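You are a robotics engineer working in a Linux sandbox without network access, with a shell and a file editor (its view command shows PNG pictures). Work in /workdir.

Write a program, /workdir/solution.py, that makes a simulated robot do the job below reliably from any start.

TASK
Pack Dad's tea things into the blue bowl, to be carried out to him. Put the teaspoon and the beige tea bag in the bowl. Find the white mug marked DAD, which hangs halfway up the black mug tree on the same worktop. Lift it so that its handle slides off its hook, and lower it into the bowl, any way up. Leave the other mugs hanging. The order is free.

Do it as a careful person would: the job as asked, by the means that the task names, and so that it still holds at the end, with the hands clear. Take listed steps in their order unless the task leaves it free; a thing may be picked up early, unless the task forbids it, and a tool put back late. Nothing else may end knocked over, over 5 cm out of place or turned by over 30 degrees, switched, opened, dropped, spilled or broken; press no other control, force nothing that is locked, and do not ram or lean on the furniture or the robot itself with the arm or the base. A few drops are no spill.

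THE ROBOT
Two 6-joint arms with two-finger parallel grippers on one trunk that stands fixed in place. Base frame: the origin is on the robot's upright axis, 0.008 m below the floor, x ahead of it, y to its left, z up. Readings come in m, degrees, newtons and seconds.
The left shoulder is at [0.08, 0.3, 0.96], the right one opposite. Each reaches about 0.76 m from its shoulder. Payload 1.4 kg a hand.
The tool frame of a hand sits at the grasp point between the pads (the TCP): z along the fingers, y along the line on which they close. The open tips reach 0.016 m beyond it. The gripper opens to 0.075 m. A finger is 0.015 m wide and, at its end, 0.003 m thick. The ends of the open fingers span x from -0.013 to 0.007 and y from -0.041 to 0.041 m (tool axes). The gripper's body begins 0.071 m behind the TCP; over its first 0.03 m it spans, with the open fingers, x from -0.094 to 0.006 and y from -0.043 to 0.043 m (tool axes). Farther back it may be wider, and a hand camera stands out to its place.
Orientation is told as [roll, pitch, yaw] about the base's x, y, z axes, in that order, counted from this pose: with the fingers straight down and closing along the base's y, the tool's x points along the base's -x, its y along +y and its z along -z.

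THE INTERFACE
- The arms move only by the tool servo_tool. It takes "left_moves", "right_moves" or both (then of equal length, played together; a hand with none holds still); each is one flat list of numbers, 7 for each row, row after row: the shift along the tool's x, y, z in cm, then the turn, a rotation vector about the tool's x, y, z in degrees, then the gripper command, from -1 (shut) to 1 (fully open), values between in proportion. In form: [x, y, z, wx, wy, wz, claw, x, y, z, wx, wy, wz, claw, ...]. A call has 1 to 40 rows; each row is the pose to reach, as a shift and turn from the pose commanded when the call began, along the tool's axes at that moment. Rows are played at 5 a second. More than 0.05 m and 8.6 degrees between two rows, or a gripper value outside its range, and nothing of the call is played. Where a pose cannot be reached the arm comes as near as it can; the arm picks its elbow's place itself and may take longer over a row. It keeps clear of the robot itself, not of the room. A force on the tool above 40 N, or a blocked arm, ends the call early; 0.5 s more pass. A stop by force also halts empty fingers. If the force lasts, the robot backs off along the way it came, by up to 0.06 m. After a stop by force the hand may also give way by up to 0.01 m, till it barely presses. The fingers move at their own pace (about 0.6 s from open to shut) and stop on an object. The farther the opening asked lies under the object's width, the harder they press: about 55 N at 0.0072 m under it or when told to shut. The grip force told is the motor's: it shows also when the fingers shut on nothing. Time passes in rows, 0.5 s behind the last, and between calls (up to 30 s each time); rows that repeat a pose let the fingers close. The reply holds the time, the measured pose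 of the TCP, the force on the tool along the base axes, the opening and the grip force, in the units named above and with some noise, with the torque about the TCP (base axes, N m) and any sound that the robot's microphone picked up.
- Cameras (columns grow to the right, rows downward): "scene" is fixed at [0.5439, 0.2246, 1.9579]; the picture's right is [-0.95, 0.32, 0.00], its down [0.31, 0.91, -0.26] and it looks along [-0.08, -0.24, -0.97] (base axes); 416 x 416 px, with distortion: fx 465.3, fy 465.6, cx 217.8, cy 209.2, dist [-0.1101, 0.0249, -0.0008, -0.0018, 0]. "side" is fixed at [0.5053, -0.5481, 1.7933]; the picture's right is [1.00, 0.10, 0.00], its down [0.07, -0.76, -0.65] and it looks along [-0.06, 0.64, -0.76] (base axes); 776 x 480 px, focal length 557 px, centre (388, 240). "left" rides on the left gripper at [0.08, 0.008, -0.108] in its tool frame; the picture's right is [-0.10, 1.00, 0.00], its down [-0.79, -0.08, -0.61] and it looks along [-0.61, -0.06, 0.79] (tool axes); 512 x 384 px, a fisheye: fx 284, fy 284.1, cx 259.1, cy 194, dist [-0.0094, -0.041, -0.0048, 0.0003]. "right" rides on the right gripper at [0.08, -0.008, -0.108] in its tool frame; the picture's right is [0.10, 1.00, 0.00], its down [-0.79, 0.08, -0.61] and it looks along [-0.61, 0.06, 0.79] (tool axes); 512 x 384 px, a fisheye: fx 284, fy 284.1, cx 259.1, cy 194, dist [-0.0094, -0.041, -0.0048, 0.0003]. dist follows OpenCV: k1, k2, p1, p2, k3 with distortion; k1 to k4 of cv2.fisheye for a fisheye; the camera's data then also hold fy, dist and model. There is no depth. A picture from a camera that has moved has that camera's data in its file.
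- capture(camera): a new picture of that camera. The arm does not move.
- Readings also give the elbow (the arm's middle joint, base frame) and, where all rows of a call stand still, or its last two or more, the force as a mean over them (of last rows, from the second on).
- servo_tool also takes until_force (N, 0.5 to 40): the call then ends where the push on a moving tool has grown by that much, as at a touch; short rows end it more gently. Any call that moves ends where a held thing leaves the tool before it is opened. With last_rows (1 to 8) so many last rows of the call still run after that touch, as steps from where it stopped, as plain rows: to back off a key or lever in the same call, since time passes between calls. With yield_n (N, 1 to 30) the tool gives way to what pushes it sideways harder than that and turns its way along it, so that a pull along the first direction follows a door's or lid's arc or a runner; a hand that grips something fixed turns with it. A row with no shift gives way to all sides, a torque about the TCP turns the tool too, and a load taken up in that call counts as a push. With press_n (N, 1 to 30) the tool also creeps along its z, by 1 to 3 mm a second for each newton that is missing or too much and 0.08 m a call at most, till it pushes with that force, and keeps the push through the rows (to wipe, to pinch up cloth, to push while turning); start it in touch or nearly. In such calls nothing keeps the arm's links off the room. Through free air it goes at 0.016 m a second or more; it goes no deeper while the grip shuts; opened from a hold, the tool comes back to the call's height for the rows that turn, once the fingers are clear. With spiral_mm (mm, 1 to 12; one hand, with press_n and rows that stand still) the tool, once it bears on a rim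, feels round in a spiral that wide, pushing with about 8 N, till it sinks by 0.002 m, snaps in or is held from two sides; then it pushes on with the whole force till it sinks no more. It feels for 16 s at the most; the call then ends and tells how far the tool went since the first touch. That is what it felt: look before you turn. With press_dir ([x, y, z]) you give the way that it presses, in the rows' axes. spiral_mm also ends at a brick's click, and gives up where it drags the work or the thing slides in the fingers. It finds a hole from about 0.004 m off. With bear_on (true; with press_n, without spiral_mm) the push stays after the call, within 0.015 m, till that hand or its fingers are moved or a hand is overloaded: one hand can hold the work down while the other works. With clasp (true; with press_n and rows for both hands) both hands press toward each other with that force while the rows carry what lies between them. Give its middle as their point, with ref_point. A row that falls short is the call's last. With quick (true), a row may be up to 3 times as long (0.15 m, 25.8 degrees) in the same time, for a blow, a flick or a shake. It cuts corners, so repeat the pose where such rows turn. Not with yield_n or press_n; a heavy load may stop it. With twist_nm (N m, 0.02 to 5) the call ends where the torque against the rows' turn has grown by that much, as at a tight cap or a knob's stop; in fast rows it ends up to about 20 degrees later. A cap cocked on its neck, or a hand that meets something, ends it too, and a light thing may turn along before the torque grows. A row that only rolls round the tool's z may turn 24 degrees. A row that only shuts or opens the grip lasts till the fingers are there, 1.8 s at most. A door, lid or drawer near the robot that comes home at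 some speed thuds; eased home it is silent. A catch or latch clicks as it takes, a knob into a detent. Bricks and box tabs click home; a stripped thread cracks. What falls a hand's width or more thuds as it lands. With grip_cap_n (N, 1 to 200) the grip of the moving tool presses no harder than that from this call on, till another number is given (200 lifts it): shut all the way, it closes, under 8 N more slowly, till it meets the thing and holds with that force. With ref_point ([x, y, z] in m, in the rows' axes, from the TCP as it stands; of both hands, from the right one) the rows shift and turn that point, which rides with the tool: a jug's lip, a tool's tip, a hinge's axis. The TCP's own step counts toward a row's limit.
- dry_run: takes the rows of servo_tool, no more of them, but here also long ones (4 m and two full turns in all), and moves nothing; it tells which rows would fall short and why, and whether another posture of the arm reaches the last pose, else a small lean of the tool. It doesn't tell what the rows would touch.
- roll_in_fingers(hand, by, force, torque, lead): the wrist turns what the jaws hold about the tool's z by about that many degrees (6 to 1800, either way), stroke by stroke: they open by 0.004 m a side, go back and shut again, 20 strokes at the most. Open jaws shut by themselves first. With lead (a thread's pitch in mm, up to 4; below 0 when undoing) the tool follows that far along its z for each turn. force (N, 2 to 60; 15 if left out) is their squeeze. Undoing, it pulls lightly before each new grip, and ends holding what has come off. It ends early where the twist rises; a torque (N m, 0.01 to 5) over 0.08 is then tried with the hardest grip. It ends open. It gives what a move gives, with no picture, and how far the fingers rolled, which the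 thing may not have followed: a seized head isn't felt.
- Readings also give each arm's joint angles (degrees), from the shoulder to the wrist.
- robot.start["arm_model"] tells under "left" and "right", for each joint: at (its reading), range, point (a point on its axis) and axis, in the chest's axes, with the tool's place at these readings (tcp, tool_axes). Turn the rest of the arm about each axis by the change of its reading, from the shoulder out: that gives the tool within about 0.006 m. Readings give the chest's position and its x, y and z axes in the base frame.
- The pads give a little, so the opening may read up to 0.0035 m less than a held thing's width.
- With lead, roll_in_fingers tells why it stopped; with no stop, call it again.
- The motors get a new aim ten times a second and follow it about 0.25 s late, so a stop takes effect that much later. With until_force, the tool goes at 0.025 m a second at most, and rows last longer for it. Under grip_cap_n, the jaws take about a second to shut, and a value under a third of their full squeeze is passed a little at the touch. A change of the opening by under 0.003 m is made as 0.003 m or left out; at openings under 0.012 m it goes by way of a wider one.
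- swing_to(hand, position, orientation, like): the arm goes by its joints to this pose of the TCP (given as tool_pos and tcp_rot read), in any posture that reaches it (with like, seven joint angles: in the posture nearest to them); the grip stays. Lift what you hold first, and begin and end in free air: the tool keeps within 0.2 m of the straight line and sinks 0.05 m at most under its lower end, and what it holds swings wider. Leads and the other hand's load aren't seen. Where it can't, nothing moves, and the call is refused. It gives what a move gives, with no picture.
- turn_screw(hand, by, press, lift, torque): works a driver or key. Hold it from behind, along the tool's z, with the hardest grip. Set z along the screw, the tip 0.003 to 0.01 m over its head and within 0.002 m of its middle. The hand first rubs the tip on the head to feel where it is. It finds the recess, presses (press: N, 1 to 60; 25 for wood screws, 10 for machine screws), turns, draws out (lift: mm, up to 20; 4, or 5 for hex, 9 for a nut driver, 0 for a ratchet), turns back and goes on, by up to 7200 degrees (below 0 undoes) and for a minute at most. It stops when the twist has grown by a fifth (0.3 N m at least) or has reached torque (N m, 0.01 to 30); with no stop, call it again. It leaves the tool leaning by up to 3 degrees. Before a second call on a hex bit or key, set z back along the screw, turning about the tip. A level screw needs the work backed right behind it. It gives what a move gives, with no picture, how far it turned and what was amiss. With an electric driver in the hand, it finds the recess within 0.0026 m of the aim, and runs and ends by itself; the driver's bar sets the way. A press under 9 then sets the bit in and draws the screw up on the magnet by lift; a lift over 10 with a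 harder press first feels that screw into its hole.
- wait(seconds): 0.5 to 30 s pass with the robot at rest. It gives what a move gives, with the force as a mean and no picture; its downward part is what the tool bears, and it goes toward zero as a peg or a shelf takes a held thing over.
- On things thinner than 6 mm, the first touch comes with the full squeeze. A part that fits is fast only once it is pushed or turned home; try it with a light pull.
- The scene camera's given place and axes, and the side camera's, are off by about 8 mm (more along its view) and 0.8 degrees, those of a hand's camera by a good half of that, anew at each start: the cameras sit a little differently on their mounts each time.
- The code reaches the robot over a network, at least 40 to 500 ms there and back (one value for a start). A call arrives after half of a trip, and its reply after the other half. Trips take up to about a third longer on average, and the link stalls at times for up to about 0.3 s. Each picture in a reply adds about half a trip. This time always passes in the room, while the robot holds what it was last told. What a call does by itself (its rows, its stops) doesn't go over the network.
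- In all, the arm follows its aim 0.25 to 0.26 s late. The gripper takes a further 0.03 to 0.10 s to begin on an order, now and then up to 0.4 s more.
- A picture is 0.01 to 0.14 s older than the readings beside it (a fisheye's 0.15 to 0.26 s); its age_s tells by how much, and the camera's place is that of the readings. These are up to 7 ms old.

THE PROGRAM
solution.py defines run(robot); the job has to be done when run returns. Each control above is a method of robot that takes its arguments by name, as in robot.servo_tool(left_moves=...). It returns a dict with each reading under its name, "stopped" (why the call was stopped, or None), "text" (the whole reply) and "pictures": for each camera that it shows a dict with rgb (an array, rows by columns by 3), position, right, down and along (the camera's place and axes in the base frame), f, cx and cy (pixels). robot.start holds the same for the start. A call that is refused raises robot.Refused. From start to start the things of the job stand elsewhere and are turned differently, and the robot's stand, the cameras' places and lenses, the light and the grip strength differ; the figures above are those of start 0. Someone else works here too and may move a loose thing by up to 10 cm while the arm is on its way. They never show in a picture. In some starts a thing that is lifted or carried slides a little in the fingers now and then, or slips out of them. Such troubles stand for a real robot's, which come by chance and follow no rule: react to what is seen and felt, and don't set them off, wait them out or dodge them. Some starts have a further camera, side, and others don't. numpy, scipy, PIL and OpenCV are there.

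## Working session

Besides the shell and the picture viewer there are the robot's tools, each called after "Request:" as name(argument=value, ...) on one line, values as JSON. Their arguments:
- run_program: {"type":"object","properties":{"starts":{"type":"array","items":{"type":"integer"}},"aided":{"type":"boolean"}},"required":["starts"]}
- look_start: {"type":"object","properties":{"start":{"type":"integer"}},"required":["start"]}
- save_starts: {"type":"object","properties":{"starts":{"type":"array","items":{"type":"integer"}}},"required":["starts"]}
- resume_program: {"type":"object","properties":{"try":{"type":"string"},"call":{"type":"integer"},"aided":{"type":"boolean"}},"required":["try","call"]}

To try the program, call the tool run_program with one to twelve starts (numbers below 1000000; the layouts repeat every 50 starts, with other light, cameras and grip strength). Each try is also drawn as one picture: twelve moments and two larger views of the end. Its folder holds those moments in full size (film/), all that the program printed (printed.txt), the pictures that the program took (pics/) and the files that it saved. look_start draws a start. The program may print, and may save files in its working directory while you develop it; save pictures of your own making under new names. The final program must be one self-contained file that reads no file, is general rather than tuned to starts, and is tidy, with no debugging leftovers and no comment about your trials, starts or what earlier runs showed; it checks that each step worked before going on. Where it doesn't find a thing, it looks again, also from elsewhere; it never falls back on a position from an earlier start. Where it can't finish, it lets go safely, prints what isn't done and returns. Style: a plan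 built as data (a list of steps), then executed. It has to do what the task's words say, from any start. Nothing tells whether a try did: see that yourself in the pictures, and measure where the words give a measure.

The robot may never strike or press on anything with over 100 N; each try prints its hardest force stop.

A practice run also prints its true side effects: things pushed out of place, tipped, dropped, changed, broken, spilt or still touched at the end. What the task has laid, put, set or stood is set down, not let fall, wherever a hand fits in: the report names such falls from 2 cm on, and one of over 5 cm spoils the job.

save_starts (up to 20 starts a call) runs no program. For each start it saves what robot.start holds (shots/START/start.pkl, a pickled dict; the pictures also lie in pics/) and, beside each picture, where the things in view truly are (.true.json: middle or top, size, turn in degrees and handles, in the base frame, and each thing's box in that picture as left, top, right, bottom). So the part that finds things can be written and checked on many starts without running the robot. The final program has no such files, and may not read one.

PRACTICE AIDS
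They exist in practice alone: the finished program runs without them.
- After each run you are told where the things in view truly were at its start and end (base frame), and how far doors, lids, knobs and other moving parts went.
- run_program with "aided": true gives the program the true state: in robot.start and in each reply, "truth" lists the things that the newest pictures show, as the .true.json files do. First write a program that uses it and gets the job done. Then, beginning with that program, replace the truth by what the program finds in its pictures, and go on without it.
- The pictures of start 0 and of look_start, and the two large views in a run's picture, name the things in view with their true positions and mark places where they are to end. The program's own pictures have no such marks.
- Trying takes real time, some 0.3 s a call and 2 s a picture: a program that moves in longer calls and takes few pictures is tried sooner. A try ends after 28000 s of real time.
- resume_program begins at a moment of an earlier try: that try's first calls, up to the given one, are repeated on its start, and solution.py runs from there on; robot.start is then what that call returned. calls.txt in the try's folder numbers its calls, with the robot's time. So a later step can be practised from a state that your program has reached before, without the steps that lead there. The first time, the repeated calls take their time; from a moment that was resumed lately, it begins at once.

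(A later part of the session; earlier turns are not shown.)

```bash
cd /workdir && cat src/g_arm* src/h_job*
```

```text
# ------------------------------------------------------------------------------------ motion

STIFFNESS = np.radians([80, 80, 80, 10, 10, 10])            # N m for each degree that a joint trails
FRICTION = np.array([0.19, 0.72, 0.46, 0.36, 0.34, 0.28])   # degrees that a moving joint trails


class Arm:
    """Moves one arm to true poses, making up for its joints' errors, friction and sag."""

    def __init__(self, robot, world, side):
        self.robot, self.world, self.side = robot, world, side
        self.aim = world.reading[side]
        self.opening = FULL_OPENING
        self.sense = np.zeros(6)                # which way each joint last went
        self.bias = np.zeros(6)                 # what each joint has lately fallen short
        self.weight, self.weight_at = 0.0, np.zeros(3)

    def tool(self):
        return self.world.tool(self.side)

    def as_read(self, tool):
        """What the joints would read with the tool truly at this pose."""
        play = twist(self.world.part(self.side + " play"))
        return joints_for(self.side, tool @ inv(play)) - self.world.part(self.side)

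    def sag(self, q):
        """By how much each joint gives way under a load of one newton."""
        tools = links(self.side, q[:, None] + 0.01 * np.eye(7, 6, -1))[-1]
        heights = place(tools, self.weight_at[None])[..., 0, 2]
        return (heights[:, 1:] - heights[:, :1]) / np.radians(0.01) / STIFFNESS

    def send(self, aims, **options):
        for part in np.array_split(aims, len(aims) // 31 + 1):
            moves = untwist(inv(self.aim) @ part) * (100, 100, 100, 1, 1, 1)
            rows = np.c_[moves, np.full(len(part), 2 * self.opening / FULL_OPENING - 1)]
            try:
                reply = self.robot.servo_tool(**{f"{self.side}_moves": rows.ravel().tolist()}, **options)
            except self.robot.Refused as refusal:
                raise Setback(f"the move was refused: {refusal}") from None
            self.world.note(reply)
            self.aim = self.world.reading[self.side] if reply["stopped"] else part[-1]
            if reply["stopped"]:
                raise Setback(reply["stopped"])

    def follow(self, tools, weight=None):
        """Go on from the first pose through the others, a row each, and take up or shed weight."""
        q = self.as_read(tools)
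        senses = [self.sense]
        for turn in np.diff(q, axis=0):
            senses.append(np.clip(senses[-1] + turn / 0.1, -1, 1))
        weights = np.linspace(self.weight, self.weight if weight is None else weight, len(q))
        self.sense, self.weight = senses[-1], weights[-1]
        aims = [self.aim]
        for aim in links(self.side, q + self.bias + senses * FRICTION + weights[:, None] * self.sag(q))[-1][1:]:
            distance, angle = apart(aims[-1], aim)
            aims.extend(between(aims[-1], aim, 2 + int(max(distance / 0.045, angle / 8)))[1:])
        self.send(np.array(aims[1:] + aims[-1:]))

    def check_arrival(self, goal, within):
        """Stop pushing if the tool has not come that near to the goal."""
        if apart(self.tool(), goal)[0] > within:
            self.bias = np.zeros(6)
            self.follow(np.array([self.tool()] * 2))
            raise Setback("the hand does not get to its place")

    def play(self, path, step):
        """Go along a dense path, easing in and out."""
        distance, angle = apart(path[:-1], path[1:])
        run = np.r_[0, np.cumsum(np.maximum(distance / step, angle / 4.5) + 1e-9)]
        s = np.linspace(0, 1, int(1.5 * run[-1]) + 2)
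        chosen = np.searchsorted(run, (s - 0.5 * np.sin(2 * np.pi * s) / (2 * np.pi)) * run[-1])
        self.follow(path[np.minimum(chosen, len(path) - 1)])
        self.check_arrival(path[-1], 0.035)

    def travel(self, goal, stop_short=0.0):
        """Go through free air to a pose, or to a point of the way that much before it."""
        carried = [HAND_BALLS, finger_balls(max(self.opening, self.world.width[self.side]))]
        load = self.world.borne_by(self.side)
        carried += [balls(place(inv(self.tool()) @ self.world.pose(name), SKIN[name]), 0) for name in load]
        tools = links(self.side, choose_route(self.world, self.side, goal, np.vstack(carried)))[-1]
        tools = tools[:1 + np.argmax(apart(tools, tools[-1])[0] < stop_short + 1e-6)]
        if len(tools) > 1:
            self.bias = self.bias / 2
            self.play(tools, 0.022 if load else 0.032)

    def glide(self, goal, step=0.012, within=0.015):
        """Go straight to a pose, and learn from each miss until the tool is within that distance."""
        before = self.bias
        for _ in range(6):
            self.play(between(self.tool(), goal, 60), step)
            self.bias = np.clip(self.bias + 0.6 * (self.as_read(goal) - self.as_read(self.tool())), -2.5, 2.5)
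            if apart(self.tool(), goal)[0] < within:
                return
        self.bias = before
        self.check_arrival(goal, within + 0.005)

    def lower(self, goal, doubt, push=0.005):
        """Step down until the tool stays push behind, or is doubt under the goal; tell how far over it that is."""
        step = 0.003
        gap = self.tool()[2, 3] - goal[2, 3]
        for height in np.arange(gap - step, -doubt - push - step, -step):
            self.follow(along(Z, (height + step, height)) @ goal)
            before, gap = gap, self.tool()[2, 3] - goal[2, 3]
            if before - gap < step / 2 and gap - height > (push if height < -push else 0.012):
                break
        return gap

    def bear(self, weight):
        """Take up or shed a load's weight without moving."""
        if weight != self.weight:
            self.bias = np.zeros(6)
            self.follow(np.array([self.tool()] * 8), weight)

    def jaws(self, opening, force=200):
        """Open or shut the fingers, and wait until they stand still."""
        self.opening = opening
        for rows in (5, 3, 3, 3, 3, 3):
            before = self.world.width[self.side]
            self.send(np.array([self.aim] * rows), grip_cap_n=force)
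            if abs(self.world.width[self.side] - (opening or before)) < 0.001:
                break


# ----------------------------------------------------------------------------------- the job

LOOSE, HELD, PACKED = "loose", "held", "packed"
PUSH = {"tea bag": 0.004, "teaspoon": 0.011}
WEIGHT = {"tea bag": 0.0, "teaspoon": 0.0, "mug": 3.0}
GRIP_FORCE = {"tea bag": 6, "teaspoon": 30, "mug": 200}
HELD_WIDTH = {"tea bag": (0.03, 0.062), "teaspoon": (0.0025, 0.043), "mug": (0.004, 0.022)}
MUG_AT_REST = [np.eye(4), along(Z, MUG_HEIGHT) @ about(X, 180),
               *(along(Z, 0.0393) @ about(X, 88.4) @ about(Z, roll) @ shift(-MUG_MIDDLE) for roll in (-29, -151))]
POSTURES = {"bowl": np.eye(4)[None], "room": about(Z, np.arange(-60, 61, 3)), "tree": about(Z, np.arange(-30, 31, 6)),
            "tea bag": about(Z, np.arange(0, 90, 15)), "teaspoon": about(Z, np.arange(0, 360, 6)),
            "mug": np.vstack([about(Z, np.arange(0, 360, 12)) @ pose for pose in MUG_AT_REST])}
SPOON_IN_BOWL = along(Z, 0.042) @ POSTURES["teaspoon"] @ about(Y, 28)
PARKED = np.array([-15.0, -40, 95, 75, 0, 0])
LETTERING = np.array([0, MUG_RADIUS, 0.043])


def strokes(image):
    """What is left of a picture without its broad shading."""
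    return image - cv2.GaussianBlur(image, (0, 0), 5, sigmaY=0.1)


def likeness_to_dad(world, view, mug):
    """How well the side of a mug, unrolled, matches the word DAD; 0 where it cannot be read."""
    around, up = np.meshgrid(np.radians(np.arange(122, 58, -0.75)), np.arange(0.03, 0.057, 0.0005))
    points = place(mug, np.stack([0.0393 * np.cos(around), 0.0393 * np.sin(around), up], -1))
    eye = world.eye(view)
    probes = points[13:42:14, 18:67:12].reshape(-1, 3) + 0.003 * mug[:3, 1]
    ray = origin(eye) - probes.mean(0)
    pixel = length(ray) / view.focal[0]
    if (pixel > 0.0015 or unit(ray) @ mug[:3, 1] < 0.5 or not view.shows(place(inv(eye), probes)).all()
            or not world.in_sight(origin(eye), probes, [view.camera]).all()):
        return 0.0
    word = np.zeros((120, 300), np.uint8)
    cv2.putText(word, "DAD", (20, 95), cv2.FONT_HERSHEY_COMPLEX, 3, 255, 4)
    left, top, width, height = cv2.boundingRect(word)
    patch = strokes(sample(view.image.mean(2), view.pixels(place(inv(eye), points))))
    best = 0.0
    for span in range(46, 60, 2):
        letters = cv2.resize(word[top:top + height, left:left + width], (span, 27), interpolation=cv2.INTER_AREA)
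        letters = strokes(cv2.GaussianBlur(np.pad(letters, 5).astype(np.float32), (0, 0), pixel / 0.0007))
        best = max(best, cv2.matchTemplate(-patch, letters, cv2.TM_CCOEFF_NORMED).max())
    return best


class Job:
    def __init__(self, robot):
        self.robot = robot
        self.world = World(robot.start)
        self.arms = {side: Arm(robot, self.world, side) for side in SIDES}
        self.fixed_cameras = [camera for camera in ("scene", "side") if camera in robot.start["pictures"]]
        self.viewpoints = []                        # where the hands' cameras have searched from
        self.empty_spots = []                       # where the thing that is sought turned out not to be
        self.likeness = np.zeros(len(HOOKS))        # of each mug's lettering to DAD
        self.holds = {name: [] for name in SKIN}    # the grips tried so far
        self.inside = self.contents = None          # how the bowl's inside looked last, and after the last packing
        self.arm = self.grip = self.gripped = None  # the arm at work, its grip and the pose that this is for
        self.way_back = []                          # the poses by which the held thing came
        self.placing = None                         # the tool's pose that sets it down, from the bowl's foot
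        self.hook = None                            # where on the tree the mug marked DAD hangs

    def state(self, name):
        bearer = self.world.bearer.get(name)
        return HELD if bearer in SIDES else PACKED if bearer == "bowl" else LOOSE

    # Looking

    def on_worktop(self, poses):
        """Whether the thing that is sought could lie at each pose."""
        world = self.world
        points = origin(poses) * (1, 1, 0) + (world.height() + 0.008) * Z
        free = (from_edge(world, points) > 0.012) & (world.distance(points, [*SIDES, "worktop", *SKIN]) > 0.002)
        for spot in self.empty_spots:
            free &= length(points - spot) > 0.015
        return free

    def search_worktop(self, view, name):
        middle = origin(self.world.pose("room") @ shift((0.12, -0.33, 0)))
        return self.world.search(view, name, POSTURES[name], middle, 0.36, self.on_worktop)

    def search(self, view, name):
        """Look for a thing wherever it may have got to."""
        world = self.world
        if name not in SKIN:
            pose = world.pose(name)
            return world.search(view, name, about(Z, heading(pose)) @ POSTURES[name], origin(pose), 0.15)
        if self.state(name) == LOOSE:
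            return self.search_worktop(view, name)
        bowl = origin(world.pose("bowl"))
        return name == "teaspoon" and world.search(view, name, SPOON_IN_BOWL, bowl, 0.05, doubt=IN_BOWL, bearer="bowl")

    def picture(self, camera):
        return self.world.view(camera, self.robot.capture(camera=camera)["pictures"][camera])

    def study(self, view, wanted):
        """Bring the model up to date; tell whether the wanted thing shows (True), is gone (False) or neither."""
        world = self.world
        results = {name: world.track(view, name) for name in world.things
                   if name in world.bearer and (name != "tea bag" or self.state(name) == LOOSE)}
        if results["bowl"] is False or (wanted == "bowl" and not results["bowl"]):
            results["bowl"] = self.search(view, "bowl") or results["bowl"]
        if results["tree"] is False and view.camera == "scene":
            results["tree"] = self.search(view, "tree")
        if wanted in SKIN and self.state(wanted) != HELD and not results.get(wanted):
            results[wanted] = self.search(view, wanted) or results.get(wanted)
        if results["tree"] and self.hook is None:
            for i in HALFWAY_HOOKS:
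                self.likeness[i] = max(self.likeness[i], likeness_to_dad(world, view, world.pose("tree") @ HOOKS[i]))
        return results.get(wanted)

    def look(self, camera, wanted=None):
        return self.study(self.picture(camera), wanted)

    def look_at(self, target, facing, wanted=None, sides=SIDES, margin=0.04):
        """Take a free hand's camera to a new place from which it sees the target, and look."""
        free = [side for side in sides if not self.world.borne_by(side)]
        options = {side: choose_viewpoint(self.world, side, target, unit(facing), self.viewpoints, margin) for side in free}
        side = min(options, key=lambda s: options[s][1])
        if options[side][0] is None:
            return None
        self.arms[side].opening = FULL_OPENING
        self.viewpoints.append(origin(options[side][0] @ self.world.mount[side]))
        self.arms[side].travel(options[side][0])
        return self.look(side, wanted)

    def park(self, *sides):
        """Take hands back from the worktop, their cameras on the things."""
        for side in sides:
            tool = links(side, PARKED * (SIDES[side], 1, 1, 1, 1, 1))[-1]
            if apart(self.arms[side].tool(), tool)[0] > 0.03 and not self.world.borne_by(side):
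                self.arms[side].travel(tool)

    def find_bowl(self):
        if not (any(self.look(camera, "bowl") for camera in [*self.fixed_cameras, *SIDES])
                or self.look_at(origin(self.world.pose("bowl")), Z, "bowl")):
            raise Setback("the bowl is not to be seen")

    def bowl_has_more(self):
        """Whether the bowl's inside, seen from above, has changed since the last packing."""
        self.park(*SIDES)
        view = self.picture("scene")
        if not self.study(view, "bowl"):
            self.find_bowl()
        ticks = np.linspace(-0.06, 0.06, 49)
        mouth = block(ticks, ticks, [BOWL_HEIGHT]).reshape(49, 49, 3)
        inside = sample(view.image, view.pixels(place(inv(self.world.eye(view)), mouth + origin(self.world.pose("bowl")))))
        inside = inside[length(mouth[..., :2]) < 0.06]
        self.inside = inside / np.percentile(inside, 85, axis=0)
        if self.contents is None:
            self.contents = self.inside
        return np.mean(np.abs(self.inside - self.contents).max(1) > 0.1) > 0.04

    # Actions

    def find_worktop(self, _):
        """Find the bowl, the worktop's corner and the mug tree from above."""
        world = self.world

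        def around_bowl(poses):
            x, y = np.moveaxis(place(inv(poses), origin(world.pose("bowl"))[None])[..., 0, :2], -1, 0)
            return (x > 0.02) & (x < 0.3) & (y < -0.02) & (y > -0.5)

        for camera in self.fixed_cameras:
            view = self.picture(camera)
            if (world.search(view, "bowl", POSTURES["bowl"], 0.55 * X, 0.45)
                    and world.search(view, "room", POSTURES["room"], origin(world.pose("bowl")), 0.45, around_bowl)):
                nook = world.pose("room") @ shift((0.31, -0.13, 0))
                if not world.search(view, "tree", [about(Z, heading(nook))], origin(nook), 0.12):
                    world.put("tree", nook, spread((0.025, 0.035, 0.0004), (0.3, 0.3, 2)))
                for name in FLAT:
                    self.search(view, name)
                return
        raise Setback("the bowl and the worktop are not to be seen")

    def survey(self, _):
        """Look at the worktop with both hands, which also shows the errors of their joints."""
        room = self.world.pose("room")
        for side in SIDES:
            self.park(side)
            self.look(side)
        seen = []
        for side in SIDES:
            seen.append(self.look_at(origin(room @ shift((0.16, -0.17, 0.08))), 0.5 * Z - room[:3, 0], "tree", [side], 0.07))
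            self.park(side)
        if not any(seen):
            raise Setback("the mug tree is not to be seen")
        self.bowl_has_more()

    def read_mugs(self, name):
        """Read the mugs that hang halfway up the tree, and expect the one marked DAD on its hook."""
        world = self.world
        if self.hook is None:
            for hook in (*HALFWAY_HOOKS[:1] * 3, *HALFWAY_HOOKS[1:]):
                if self.likeness.max() < 0.55:
                    mug = world.pose("tree") @ HOOKS[hook]
                    self.look_at(place(mug, LETTERING)[0], mug[:3, 1])
            if self.likeness.max() < 0.46:
                raise Setback("no mug marked DAD is to be seen")
            self.hook = world.hooks.pop(self.likeness.argmax())
        if name not in world.bearer:
            doubt = spread(0.0015, (0.7, 0.7, 1.5)) * (25 if self.holds[name] else 1)
            world.put(name, world.pose("tree") @ self.hook, doubt, "tree")

    def locate(self, name):
        """See the thing anew: first from above, then with the hands from ever other places."""
        world = self.world
        self.park(*SIDES)
        spots = [place(world.pose(name), MIDDLE[name])[0]] * 2 if name in world.bearer else []
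        for camera in [*self.fixed_cameras, *SIDES]:
            seen = self.look(camera, name)
            if seen:
                return
            if seen is False and camera == "scene" and name in FLAT:
                self.empty_spots.append(spots[0])
                world.forget(name)
        if self.holds[name] and self.bowl_has_more():
            print(f"The {name} has fallen into the bowl")
            world.put(name, world.pose("bowl") @ along(Z, 0.015), spread(0.01, 15), "bowl")
            return
        self.empty_spots = []
        for spot in [*spots, *place(world.pose("room"), block([0.15], (-0.15, -0.45, -0.3, -0.05), [0]))]:
            if self.look_at(spot, Z, name):
                return
        raise Setback(f"the {name} is not to be seen")

    def aim_anew(self, name):
        """Look with the gripping hand, and carry the grip along with the thing."""
        if self.look(self.arm.side, name) is False:
            raise Setback(f"the {name} is no longer where it was")
        pose, grip = self.world.pose(name), self.grip
        distance, angle = apart(self.gripped, pose)
        change, self.gripped = pose @ inv(self.gripped), pose
        self.grip = grip._replace(at=change @ grip.at, hover=change @ grip.hover, way_out=change @ grip.way_out)
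        cost = crowding(self.world, self.arm.side, self.grip.at[None], grip.opening, (name, "worktop"))
        if distance > 0.015 or angle > 8 or not np.isfinite(cost):
            raise Setback(f"the {name} lies otherwise than the grip was planned for")

    def reach(self, name):
        """Choose a grip and bring the open fingers round the thing, looking on the way."""
        side, self.grip = choose_grip(self.world, name, self.holds[name])
        self.gripped = self.world.pose(name)
        self.park(*SIDES.keys() - {side})
        arm = self.arm = self.arms[side]
        arm.opening = self.grip.opening
        arm.travel(self.grip.hover, stop_short=0.06)
        self.aim_anew(name)
        arm.travel(self.grip.hover)
        self.aim_anew(name)
        if name == "mug":
            arm.glide(self.grip.at @ along(Z, -0.03), step=0.008, within=0.003)
            self.aim_anew(name)
            arm.glide(self.grip.at, step=0.006, within=0.002)
        else:
            arm.glide(along(Z, 0.012) @ self.grip.at, step=0.008, within=0.003)
            self.aim_anew(name)
            arm.lower(self.grip.at, doubt=0.005, push=PUSH[name])

    def still_holds(self, name):
        low, high = HELD_WIDTH[name]
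        return low < self.world.width[self.arm.side] < high

    def check_hold(self, name):
        if not self.still_holds(name):
            raise Setback(f"the {name} is not in the fingers")

    def take(self, name):
        """Shut the fingers and lift the thing free."""
        world, arm = self.world, self.arm
        self.holds[name].append(self.grip.hold)
        arm.jaws(0, GRIP_FORCE[name])
        self.check_hold(name)
        pose = arm.tool() @ self.grip.hold
        skew = apart(self.gripped, pose)[1]     # which the jaws may not have taken out
        world.put(name, pose, spread((0.003, 0.003 + skew / 2500, 0.003), (3, 3, 3 + skew / 2)), arm.side)
        self.way_back = [self.grip.at]
        arm.weight_at = place(self.grip.hold, MIDDLE[name])[0]
        arm.bear(WEIGHT[name])
        for pose in self.grip.way_out:
            arm.glide(pose, within=0.005)
            self.check_hold(name)
            if name == "mug" and self.look(arm.side, "tree") is False:
                raise Setback("the mug tree has moved")
            if name == "teaspoon" and self.look(arm.side, name) is False and len(self.holds[name]) < 4:
                raise Setback("the teaspoon has turned in the fingers")
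            self.way_back.append(pose)

    def carry(self, name):
        """Bring the thing to the bowl, looking at the bowl until the placing that is chosen stays the same."""
        world, arm = self.world, self.arm
        self.check_hold(name)
        self.find_bowl()
        for moves in range(4):
            goal, _ = choose_placing(world, arm.side, name, inv(arm.tool()) @ world.pose(name), world.width[arm.side])
            if goal is None:
                raise Setback(f"found no way to set the {name} down in the bowl")
            self.placing = shift(-origin(world.pose("bowl"))) @ goal
            above = along(Z, OVER_RIM) @ goal
            near = above if name == "mug" else choose_approach(world, arm.side, name, above)
            distance, angle = apart(arm.tool(), near)
            if moves and distance < 0.02 and angle < 12:
                return
            arm.travel(near)
            self.check_hold(name)
            world.loosen(name, spread(0.002, 2))
            if not self.look(arm.side, "bowl"):
                self.find_bowl()

    def over_placing(self, height):
        return shift(origin(self.world.pose("bowl")) + height * Z) @ self.placing

    def set_down(self, name):
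        """Take the thing over the rim, lower it into the bowl and let go."""
        arm = self.arm
        above, low = self.over_placing(OVER_RIM), self.over_placing(0.025)
        if name == "mug":
            arm.glide(above, within=0.003)
        else:
            arm.play(np.vstack([between(arm.tool(), above, 60), between(above, low, 30)]), 0.022)
        arm.glide(low, step=0.008, within=0.003)
        if self.look(arm.side, "bowl") is False or apart(self.over_placing(0.025), low)[0] > 0.012:
            raise Setback("the bowl has moved")
        if name != "mug":
            arm.glide(self.over_placing(0.001), step=0.005)
        elif arm.lower(self.over_placing(0), doubt=0.025) > 0.03:
            raise Setback("the mug does not go into the bowl")
        self.check_hold(name)
        self.let_go(name, "bowl")

    def let_go(self, name, bearer="worktop"):
        self.arm.bear(0.0)
        self.world.put(name, self.world.pose(name), spread(0.008, 10), bearer)
        self.arm.jaws(min(self.world.width[self.arm.side] + SLACK, FULL_OPENING), GRIP_FORCE[name])
        self.arm.glide(choose_retreat(self.world, self.arm.side, 0.07))

    def put_back(self, name):
        """Leave the held thing where it was taken."""
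        arm = self.arm
        if len(self.way_back) > len(self.grip.way_out):
            arm.travel(self.way_back[-1])
        for pose in self.way_back[:0:-1]:
            arm.glide(pose, within=0.005)
        arm.glide(along(Z, 0.012) @ self.way_back[0], step=0.008)
        arm.lower(self.way_back[0], doubt=0.01)
        self.let_go(name)

    def lay_down(self, name):
        """Leave the held thing on whatever is under it."""
        height = place(self.world.pose(name), SKIN[name])[:, 2].min() - self.world.height()
        self.arm.lower(along(Z, -height) @ self.arm.tool(), doubt=0.005)
        self.let_go(name)

    def confirm(self, name):
        """See from above that the thing has arrived."""
        if not self.bowl_has_more():
            self.world.forget(name)
            raise Setback(f"the {name} does not show in the bowl")
        self.contents = self.inside
        self.look("scene", name)

    def withdraw(self, _):
        """Take the hands clear, and see that nothing has come out of the bowl again."""
        self.park(*SIDES)
        view = self.picture("scene")
        for name in self.world.borne_by("bowl"):
            if self.search_worktop(view, name):
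                print(f"Not done: the {name} lies outside the bowl again")

    def recover(self, name):
        """After a setback, find out what the hand holds and get it into free air."""
        world, arm = self.world, self.arm
        if arm is None:
            return
        if self.state(name) == HELD:
            arm.jaws(0, GRIP_FORCE[name])
            if not self.still_holds(name):
                world.forget(name)
                arm.weight = 0.0
            elif len(self.way_back) <= len(self.grip.way_out):
                self.put_back(name)
            else:
                arm.glide(choose_retreat(world, arm.side, 0.05))
                return
        arm.jaws(arm.opening or self.grip.opening)
        if world.distance(origin(arm.tool())[None], SIDES)[0] < 0.06:
            arm.glide(choose_retreat(world, arm.side, 0.06))


# Each action of a step is done if the step's thing is in the state beside it.
Step = namedtuple("Step", "goal thing actions")
PACKING = [(LOOSE, Job.locate), (LOOSE, Job.reach), (LOOSE, Job.take),
           (HELD, Job.carry), (HELD, Job.set_down), (PACKED, Job.confirm)]
GIVING_UP = [(HELD, Job.put_back), (HELD, Job.lay_down), (HELD, Job.let_go)]
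PLAN = [
    Step("find the bowl and the mug tree", None, [(LOOSE, Job.find_worktop), (LOOSE, Job.survey)]),
    Step("put the tea bag in the bowl", "tea bag", PACKING),
    Step("put the teaspoon in the bowl", "teaspoon", PACKING),
    Step("lower the mug marked DAD into the bowl", "mug", [(LOOSE, Job.read_mugs), *PACKING]),
    Step("take the hands clear", None, [(LOOSE, Job.withdraw)]),
]
ATTEMPTS = 10


def succeeds(job, step, actions):
    try:
        for state, action in actions:
            if job.state(step.thing) == state:
                action(job, step.thing)
    except (Setback, np.linalg.LinAlgError) as setback:
        print(f"Trying to {step.goal}: {setback}")
        return False
    return True


def carry_out(job, step):
    job.arm, job.viewpoints, job.empty_spots = None, [], []
    for _ in range(ATTEMPTS):
        if succeeds(job, step, step.actions):
            return True
        succeeds(job, step, [(job.state(step.thing), Job.recover)])
    for action in GIVING_UP:
        succeeds(job, step, [action])
    return False


def run(robot):
    job = Job(robot)
    undone = [step for step in PLAN[1:] if not carry_out(job, step)] if carry_out(job, PLAN[0]) else PLAN
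    for step in undone:
        print(f"Not done: {step.goal}")
```

Request:
run_program(starts=[103,110,117,124,131,138,145,149])

```text
start 103: the program ran to its end; ended at 239 s after 122 calls; force stops 0; side effects: none; picture: runs/022_start103/film.png
truly, at the start (base frame, m): teaspoon middle [0.564, -0.183, 0.909], turned 44.0 degrees; cereal bowl middle [0.583, -0.009, 0.936], turned -112.0 degrees; tea bag middle [0.595, 0.21, 0.909], turned 160.0 degrees; mug middle [0.748, 0.122, 1.097], turned 159.0 degrees; microwave stop button middle [0.612, -0.459, 0.953], slid to -0.0 (shut 0.0, open 0.002); microwave start button middle [0.608, -0.503, 0.953], slid to -0.0 (shut 0.0, open 0.002); microwave door middle [0.651, -0.244, 1.049], turned to 0.0 degrees (shut 0.0, open 100.0); microwave time dial middle [0.601, -0.48, 1.054], turned to 0.0 degrees (shut 0.0, open 330.0); microwave turntable middle [0.825, -0.271, 0.954], turned to 0.0 degrees (shut 0.0, open 90.0); mug middle [0.804, 0.172, 0.982], turned 104.0 degrees
truly, at the end (base frame, m): teaspoon middle [0.627, -0.027, 0.956], turned 107.0 degrees; cereal bowl middle [0.583, -0.009, 0.936], turned -112.0 degrees; tea bag middle [0.584, -0.01, 0.916], turned 161.0 degrees; mug middle [0.568, -0.015, 0.983], turned 178.0 degrees; microwave door middle [0.651, -0.244, 1.049], turned to 0.0 degrees (shut 0.0, open 100.0); microwave time dial middle [0.601, -0.48, 1.054], turned to 0.0 degrees (shut 0.0, open 330.0); microwave stop button middle [0.612, -0.459, 0.953], slid to -0.0 (shut 0.0, open 0.002)
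truly, parts that move: microwave stop button slides from 0 (shut) to 2 (open) mm: -0 at the start, -0 to -0 on the way, -0 at the end; microwave start button slides from 0 (shut) to 2 (open) mm: -0 at the start, -0 to -0 on the way, -0 at the end; microwave door turns from 0 (shut) to 100 (open) degrees: 0 at the start, 0 to 0 on the way, 0 at the end; microwave time dial turns from 0 (shut) to 330 (open) degrees: 0 at the start, 0 to 0 on the way, 0 at the end; microwave turntable turns from 0 (shut) to 90 (open) degrees: 0 at the start, 0 to 0 on the way, 0 at the end; pan cupboard door turns from 0 (shut) to 108 (open) degrees: 0 at the start, 0 to 0 on the way, 0 at the end
c122 Not done: the mug lies outside the bowl again
chg0.00 gap-2 bag:l t25 l0 s0 w44 chg0.47 gap-1 oon:r t35 l-0 s0 w6 chg0.77 dad[0.81 0.  ] mug:l t91 l-0 s0 w10 gap4 chg0.92

start 110: the program ran to its end; ended at 535 s after 274 calls; force stops 0; side effects: none; picture: runs/022_start110/film.png
truly, at the start (base frame, m): teaspoon middle [0.639, -0.123, 0.913], turned 144.0 degrees; cereal bowl middle [0.545, 0.086, 0.94], turned -87.0 degrees; tea bag middle [0.57, 0.233, 0.913], turned -22.0 degrees; mug middle [0.671, 0.213, 1.101], turned 168.0 degrees; microwave stop button middle [0.661, -0.412, 0.957], slid to -0.0 (shut 0.0, open 0.002); microwave start button middle [0.663, -0.456, 0.957], slid to -0.0 (shut 0.0, open 0.002); microwave door middle [0.667, -0.194, 1.053], turned to 0.0 degrees (shut 0.0, open 100.0); microwave time dial middle [0.653, -0.434, 1.058], turned to 0.0 degrees (shut 0.0, open 330.0); mug middle [0.719, 0.271, 0.986], turned 113.0 degrees; mug middle [0.701, 0.132, 0.986], turned -127.0 degrees; mug tree middle [0.75, 0.196, 1.117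], turned -87.0 degrees
truly, at the end (base frame, m): teaspoon middle [0.68, -0.121, 0.913], turned -168.0 degrees; cereal bowl middle [0.545, 0.087, 0.94], turned -88.0 degrees; tea bag middle [0.545, 0.086, 0.92], turned -45.0 degrees; mug middle [0.536, 0.087, 0.976], turned -170.0 degrees; microwave door middle [0.667, -0.194, 1.053], turned to -0.0 degrees (shut 0.0, open 100.0); microwave time dial middle [0.653, -0.434, 1.058], turned to 0.0 degrees (shut 0.0, open 330.0)
truly, parts that move: microwave stop button slides from 0 (shut) to 2 (open) mm: -0 at the start, -0 to -0 on the way, -0 at the end; microwave start button slides from 0 (shut) to 2 (open) mm: -0 at the start, -0 to -0 on the way, -0 at the end; microwave door turns from 0 (shut) to 100 (open) degrees: 0 at the start, 0 to 0 on the way, -0 at the end; microwave time dial turns from 0 (shut) to 330 (open) degrees: 0 at the start, 0 to 0 on the way, 0 at the end; microwave turntable turns from 0 (shut) to 90 (open) degrees: 0 at the start, 0 to 0 on the way, 0 at the end; pan cupboard door turns from 0 (shut) to 108 (open) degrees: 0 at the start, 0 to 0 on the way, 0 at the end
c65 teaspoon: the hand does not get to its place
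c83 teaspoon: the teaspoon lies otherwise than the grip was planned for
c88 teaspoon: the teaspoon lies otherwise than the grip was planned for
c115 teaspoon: the hand does not get to its place
c148 teaspoon: the teaspoon is not in the fingers
c157 teaspoon: the hand does not get to its place
c160 teaspoon: the hand does not get to its place
c183 teaspoon: the teaspoon is not in the fingers
c208 teaspoon: the teaspoon is not to be seen
c230 teaspoon: the teaspoon is not to be seen
c274 Not done: the mug lies outside the bowl again
c274 Not done: teaspoon in the bowl
chg0.00 gap-0 bag:l t35 l0 s0 w44 chg0.43 gap-3 gap3 gap-0 gap-2 gap-4 gap-4 chg0.00 chg0.00 dad[0.82 0.35] mug:l t92 l-0 s0 w10 gap-2 chg0.91

start 117: the program ran to its end; ended at 268 s after 145 calls; force stops 0; side effects: teaspoon was let fall 2 cm into its place; picture: runs/022_start117/film.png
truly, at the start (base frame, m): teaspoon middle [0.594, -0.027, 0.922], turned 107.0 degrees; cereal bowl middle [0.524, 0.143, 0.949], turned -88.0 degrees; tea bag middle [0.46, 0.275, 0.922], turned 65.0 degrees; mug middle [0.651, 0.269, 1.11], turned 167.0 degrees; microwave stop button middle [0.635, -0.365, 0.966], slid to -0.0 (shut 0.0, open 0.002); microwave start button middle [0.637, -0.409, 0.966], slid to -0.0 (shut 0.0, open 0.002); microwave time dial middle [0.627, -0.387, 1.067], turned to 0.0 degrees (shut 0.0, open 330.0); mug middle [0.68, 0.187, 0.995], turned -128.0 degrees; microwave door middle [0.643, -0.147, 1.062], turned to 0.0 degrees (shut 0.0, open 100.0); mug middle [0.699, 0.325, 0.995], turned 112.0 degrees; mug tree middle [0.729, 0.251, 1.126], turned -88.0 degrees
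truly, at the end (base frame, m): teaspoon middle [0.541, 0.117, 0.96], turned 110.0 degrees; cereal bowl middle [0.525, 0.142, 0.949], turned -88.0 degrees; tea bag middle [0.53, 0.128, 0.935], turned 108.0 degrees; mug middle [0.51, 0.163, 0.998], turned 124.0 degrees; microwave time dial middle [0.627, -0.387, 1.067], turned to 0.0 degrees (shut 0.0, open 330.0); microwave door middle [0.643, -0.147, 1.062], turned to 0.0 degrees (shut 0.0, open 100.0); microwave stop button middle [0.635, -0.365, 0.966], slid to -0.0 (shut 0.0, open 0.002); mug middle [0.68, 0.187, 0.995], turned -128.0 degrees; microwave start button middle [0.637, -0.409, 0.966], slid to -0.0 (shut 0.0, open 0.002)
truly, parts that move: microwave stop button slides from 0 (shut) to 2 (open) mm: -0 at the start, -0 to -0 on the way, -0 at the end; microwave start button slides from 0 (shut) to 2 (open) mm: -0 at the start, -0 to -0 on the way, -0 at the end; microwave time dial turns from 0 (shut) to 330 (open) degrees: 0 at the start, 0 to 0 on the way, 0 at the end; microwave door turns from 0 (shut) to 100 (open) degrees: 0 at the start, 0 to 0 on the way, 0 at the end; microwave turntable turns from 0 (shut) to 90 (open) degrees: 0 at the start, 0 to 0 on the way, 0 at the end; pan cupboard door turns from 0 (shut) to 108 (open) degrees: 0 at the start, 0 to 0 on the way, 0 at the end
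c32 tea bag: stopped in row 6 (left hand): the held thing left the tool
chg0.00 gap-1 bag:l t15 l0 s0 w48 gap-1 bag:l t45 l-0 s0 w47 chg0.58 gap-2 oon:r t50 l-4 s45 w21 chg0.43 dad[0.86 0.  ] mug:l t90 l0 s0 w10 gap11 chg0.90

start 124: the program ran to its end; ended at 220 s after 120 calls; force stops 0; side effects: none; picture: runs/022_start124/film.png
truly, at the start (base frame, m): teaspoon middle [0.631, -0.131, 0.913], turned -45.0 degrees; cereal bowl middle [0.584, 0.027, 0.94], turned -91.0 degrees; tea bag middle [0.524, 0.159, 0.913], turned -42.0 degrees; mug middle [0.717, 0.146, 1.101], turned 164.0 degrees; microwave stop button middle [0.67, -0.412, 0.957], slid to -0.0 (shut 0.0, open 0.002); microwave start button middle [0.669, -0.456, 0.957], slid to -0.0 (shut 0.0, open 0.002); microwave time dial middle [0.661, -0.434, 1.058], turned to 0.0 degrees (shut 0.0, open 330.0); microwave door middle [0.689, -0.195, 1.053], turned to 0.0 degrees (shut 0.0, open 100.0); mug middle [0.768, 0.2, 0.986], turned 109.0 degrees; mug middle [0.742, 0.063, 0.986], turned -131.0 degrees; mug tree middle [0.794, 0.124, 1.117], turned -91.0 degrees
truly, at the end (base frame, m): teaspoon middle [0.583, 0.062, 0.956], turned -34.0 degrees; cereal bowl middle [0.584, 0.027, 0.94], turned -91.0 degrees; tea bag middle [0.583, 0.027, 0.92], turned -31.0 degrees; mug middle [0.573, 0.009, 0.988], turned -162.0 degrees; microwave door middle [0.689, -0.195, 1.053], turned to 0.0 degrees (shut 0.0, open 100.0); microwave time dial middle [0.661, -0.434, 1.058], turned to 0.0 degrees (shut 0.0, open 330.0)
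truly, parts that move: microwave stop button slides from 0 (shut) to 2 (open) mm: -0 at the start, -0 to -0 on the way, -0 at the end; microwave start button slides from 0 (shut) to 2 (open) mm: -0 at the start, -0 to -0 on the way, -0 at the end; microwave time dial turns from 0 (shut) to 330 (open) degrees: 0 at the start, 0 to 0 on the way, 0 at the end; microwave door turns from 0 (shut) to 100 (open) degrees: 0 at the start, 0 to 0 on the way, 0 at the end; pan cupboard door turns from 0 (shut) to 108 (open) degrees: 0 at the start, 0 to 0 on the way, 0 at the end; microwave turntable turns from 0 (shut) to 90 (open) degrees: 0 at the start, 0 to 0 on the way, 0 at the end
c45 teaspoon: the teaspoon lies otherwise than the grip was planned for
c120 Not done: the mug lies outside the bowl again
chg0.00 gap-1 bag:l t20 l0 s5 w45 chg0.41 gap-2 oon:r t45 l0 s30 w21 chg0.58 dad[0.78 0.39] mug:l t91 l0 s0 w10 gap2 chg0.93

start 131: the program ran to its end; ended at 201 s after 108 calls; force stops 0; side effects: none; picture: runs/022_start131/film.png
truly, at the start (base frame, m): teaspoon middle [0.552, -0.193, 0.918], turned -102.0 degrees; cereal bowl middle [0.557, 0.055, 0.945], turned 179.0 degrees; tea bag middle [0.644, 0.195, 0.918], turned 177.0 degrees; mug middle [0.721, 0.186, 1.106], turned 166.0 degrees; microwave stop button middle [0.692, -0.468, 0.962], slid to -0.0 (shut 0.0, open 0.002); microwave door middle [0.704, -0.25, 1.058], turned to 0.0 degrees (shut 0.0, open 100.0); microwave start button middle [0.692, -0.512, 0.962], slid to -0.0 (shut 0.0, open 0.002); microwave time dial middle [0.683, -0.49, 1.063], turned to 0.0 degrees (shut 0.0, open 330.0); mug middle [0.771, 0.242, 0.991], turned 111.0 degrees; mug middle [0.749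, 0.104, 0.991], turned -129.0 degrees; mug tree middle [0.799, 0.167, 1.122], turned -89.0 degrees
truly, at the end (base frame, m): teaspoon middle [0.583, 0.077, 0.96], turned 174.0 degrees; cereal bowl middle [0.557, 0.054, 0.945], turned 179.0 degrees; tea bag middle [0.566, 0.053, 0.929], turned 167.0 degrees; mug middle [0.517, 0.064, 0.992], turned -160.0 degrees
truly, parts that move: microwave stop button slides from 0 (shut) to 2 (open) mm: -0 at the start, -0 to -0 on the way, -0 at the end; microwave door turns from 0 (shut) to 100 (open) degrees: 0 at the start, 0 to 0 on the way, 0 at the end; microwave start button slides from 0 (shut) to 2 (open) mm: -0 at the start, -0 to -0 on the way, -0 at the end; microwave time dial turns from 0 (shut) to 330 (open) degrees: 0 at the start, 0 to 0 on the way, 0 at the end; microwave turntable turns from 0 (shut) to 90 (open) degrees: 0 at the start, 0 to 0 on the way, 0 at the end; pan cupboard door turns from 0 (shut) to 108 (open) degrees: 0 at the start, 0 to 0 on the way, 0 at the end
c108 Not done: the mug lies outside the bowl again
chg0.00 gap-0 bag:l t40 l0 s0 w44 chg0.49 gap-1 oon:r t40 l0 s6 w6 chg0.57 dad[0.72 0.  ] mug:l t91 l0 s0 w10 gap25 chg0.95

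start 138: the program ran to its end; ended at 289 s after 155 calls; force stops 0; side effects: none; picture: runs/022_start138/film.png
truly, at the start (base frame, m): teaspoon middle [0.662, -0.147, 0.919], turned 103.0 degrees; cereal bowl middle [0.558, 0.002, 0.946], turned -41.0 degrees; tea bag middle [0.405, 0.115, 0.919], turned -74.0 degrees; mug middle [0.552, 0.181, 1.107], turned -146.0 degrees; mug middle [0.543, 0.255, 0.992], turned 159.0 degrees; mug tree middle [0.618, 0.226, 1.123], turned -41.0 degrees; mug middle [0.631, 0.147, 0.992], turned -81.0 degrees; mug middle [0.633, 0.306, 1.107], turned 79.0 degrees; pan cupboard door middle [0.535, -0.11, 0.515], turned to 0.0 degrees (shut 0.0, open 108.0)
truly, at the end (base frame, m): teaspoon middle [0.602, -0.004, 0.964], turned 105.0 degrees; cereal bowl middle [0.562, 0.014, 0.946], turned -49.0 degrees; tea bag middle [0.561, 0.014, 0.926], turned -129.0 degrees; mug middle [0.543, 0.014, 0.993], turned 165.0 degrees; mug middle [0.543, 0.255, 0.992], turned 159.0 degrees; mug middle [0.633, 0.306, 1.107], turned 79.0 degrees; mug tree middle [0.618, 0.226, 1.123], turned -41.0 degrees; mug middle [0.631, 0.147, 0.992], turned -81.0 degrees; mug middle [0.694, 0.198, 1.192], turned -21.0 degrees
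truly, parts that move: pan cupboard door turns from 0 (shut) to 108 (open) degrees: 0 at the start, 0 to 0 on the way, 0 at the end; microwave door turns from 0 (shut) to 100 (open) degrees: 0 at the start, 0 to 0 on the way, 0 at the end; microwave turntable turns from 0 (shut) to 90 (open) degrees: 0 at the start, 0 to 0 on the way, 0 at the end; microwave time dial turns from 0 (shut) to 330 (open) degrees: 0 at the start, 0 to 0 on the way, 0 at the end; microwave stop button slides from 0 (shut) to 2 (open) mm: -0 at the start, -0 to -0 on the way, -0 at the end; microwave start button slides from 0 (shut) to 2 (open) mm: -0 at the start, -0 to -0 on the way, -0 at the end
c34 tea bag: stopped in row 10 (left hand): the held thing left the tool
chg0.00 gap-2 bag:l t15 l-0 s0 w46 gap-1 bag:l t20 l-0 s0 w45 chg0.38 gap-4 oon:r t55 l-0 s45 w21 chg0.51 dad[0.77 0.42] mug:r t91 l1 s0 w10 gap2 chg0.92

start 145: the program ran to its end; ended at 265 s after 136 calls; force stops 0; side effects: none; picture: runs/022_start145/film.png
truly, at the start (base frame, m): teaspoon middle [0.527, -0.114, 0.92], turned -14.0 degrees; cereal bowl middle [0.557, 0.049, 0.948], turned 88.0 degrees; tea bag middle [0.562, 0.255, 0.92], turned -119.0 degrees; mug middle [0.733, 0.214, 1.108], turned 165.0 degrees; microwave stop button middle [0.636, -0.379, 0.964], slid to -0.0 (shut 0.0, open 0.002); microwave start button middle [0.636, -0.423, 0.964], slid to -0.0 (shut 0.0, open 0.002); microwave time dial middle [0.627, -0.401, 1.066], turned to 0.0 degrees (shut 0.0, open 330.0); microwave door middle [0.652, -0.161, 1.06], turned to 0.0 degrees (shut 0.0, open 100.0); mug middle [0.783, 0.268, 0.993], turned 110.0 degrees; mug middle [0.759, 0.131, 0.993], turned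 -130.0 degrees; bakeware cupboard door middle [0.497, -0.484, 0.516], turned to 0.0 degrees (shut 0.0, open 108.0); mug tree middle [0.81, 0.193, 1.124], turned -90.0 degrees
truly, at the end (base frame, m): teaspoon middle [0.52, 0.045, 0.961], turned 24.0 degrees; cereal bowl middle [0.557, 0.049, 0.948], turned 88.0 degrees; tea bag middle [0.541, 0.033, 0.936], turned -135.0 degrees; mug middle [0.559, 0.069, 0.988], turned 158.0 degrees; microwave door middle [0.652, -0.161, 1.06], turned to 0.0 degrees (shut 0.0, open 100.0); microwave time dial middle [0.627, -0.401, 1.066], turned to 0.0 degrees (shut 0.0, open 330.0); microwave stop button middle [0.636, -0.379, 0.964], slid to -0.0 (shut 0.0, open 0.002); microwave start button middle [0.636, -0.423, 0.964], slid to -0.0 (shut 0.0, open 0.002)
truly, parts that move: microwave stop button slides from 0 (shut) to 2 (open) mm: -0 at the start, -0 to -0 on the way, -0 at the end; microwave start button slides from 0 (shut) to 2 (open) mm: -0 at the start, -0 to -0 on the way, -0 at the end; microwave time dial turns from 0 (shut) to 330 (open) degrees: 0 at the start, 0 to 0 on the way, 0 at the end; microwave door turns from 0 (shut) to 100 (open) degrees: 0 at the start, 0 to 0 on the way, 0 at the end; bakeware cupboard door turns from 0 (shut) to 108 (open) degrees: 0 at the start, 0 to 0 on the way, 0 at the end; microwave turntable turns from 0 (shut) to 90 (open) degrees: 0 at the start, 0 to 0 on the way, 0 at the end; pan cupboard door turns from 0 (shut) to 108 (open) degrees: 0 at the start, 0 to 0 on the way, 0 at the end
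c84 lower the mug marked DAD into the bowl: no mug marked DAD is to be seen
c136 Not done: the mug lies outside the bowl again
chg0.00 gap-1 bag:l t40 l0 s0 w47 chg0.36 gap-4 oon:l t50 l0 s0 w6 chg0.74 dad[0.68 0.36] mug:l t91 l0 s0 w10 gap1 chg0.89

start 149: the program ran to its end; ended at 274 s after 133 calls; force stops 0; side effects: none; picture: runs/022_start149/film.png
truly, at the start (base frame, m): teaspoon middle [0.537, -0.139, 0.912], turned 160.0 degrees; cereal bowl middle [0.52, 0.056, 0.939], turned 87.0 degrees; tea bag middle [0.634, 0.203, 0.912], turned 163.0 degrees; mug middle [0.691, 0.19, 1.1], turned 161.0 degrees; microwave stop button middle [0.608, -0.475, 0.955], slid to -0.0 (shut 0.0, open 0.002); microwave door middle [0.638, -0.259, 1.052], turned to 0.0 degrees (shut 0.0, open 100.0); mug middle [0.745, 0.241, 0.985], turned 106.0 degrees; microwave start button middle [0.605, -0.519, 0.955], slid to -0.0 (shut 0.0, open 0.002); mug middle [0.712, 0.105, 0.985], turned -134.0 degrees; microwave time dial middle [0.597, -0.496, 1.057], turned to 0.0 degrees (shut 0.0, open 330.0); mug tree middle [0.767, 0.164, 1.116], turned -94.0 degrees
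truly, at the end (base frame, m): teaspoon middle [0.55, 0.053, 0.952], turned -154.0 degrees; cereal bowl middle [0.52, 0.056, 0.939], turned 87.0 degrees; tea bag middle [0.521, 0.057, 0.919], turned 148.0 degrees; mug middle [0.504, 0.068, 0.995], turned 154.0 degrees; microwave door middle [0.638, -0.259, 1.052], turned to 0.0 degrees (shut 0.0, open 100.0); microwave time dial middle [0.597, -0.496, 1.057], turned to 0.0 degrees (shut 0.0, open 330.0); microwave stop button middle [0.608, -0.475, 0.955], slid to -0.0 (shut 0.0, open 0.002)
truly, parts that move: microwave stop button slides from 0 (shut) to 2 (open) mm: -0 at the start, -0 to -0 on the way, -0 at the end; microwave door turns from 0 (shut) to 100 (open) degrees: 0 at the start, 0 to 0 on the way, 0 at the end; microwave start button slides from 0 (shut) to 2 (open) mm: -0 at the start, -0 to -0 on the way, -0 at the end; microwave time dial turns from 0 (shut) to 330 (open) degrees: 0 at the start, 0 to 0 on the way, 0 at the end; microwave turntable turns from 0 (shut) to 90 (open) degrees: 0 at the start, 0 to 0 on the way, 0 at the end; pan cupboard door turns from 0 (shut) to 108 (open) degrees: 0 at the start, 0 to 0 on the way, 0 at the end
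chg0.00 gap-2 bag:l t45 l0 s0 w43 chg0.37 gap-1 oon:r t25 l-0 s0 w6 chg0.29 dad[0.8  0.27] mug:l t91 l0 s0 w10 gap9 chg0.89
```

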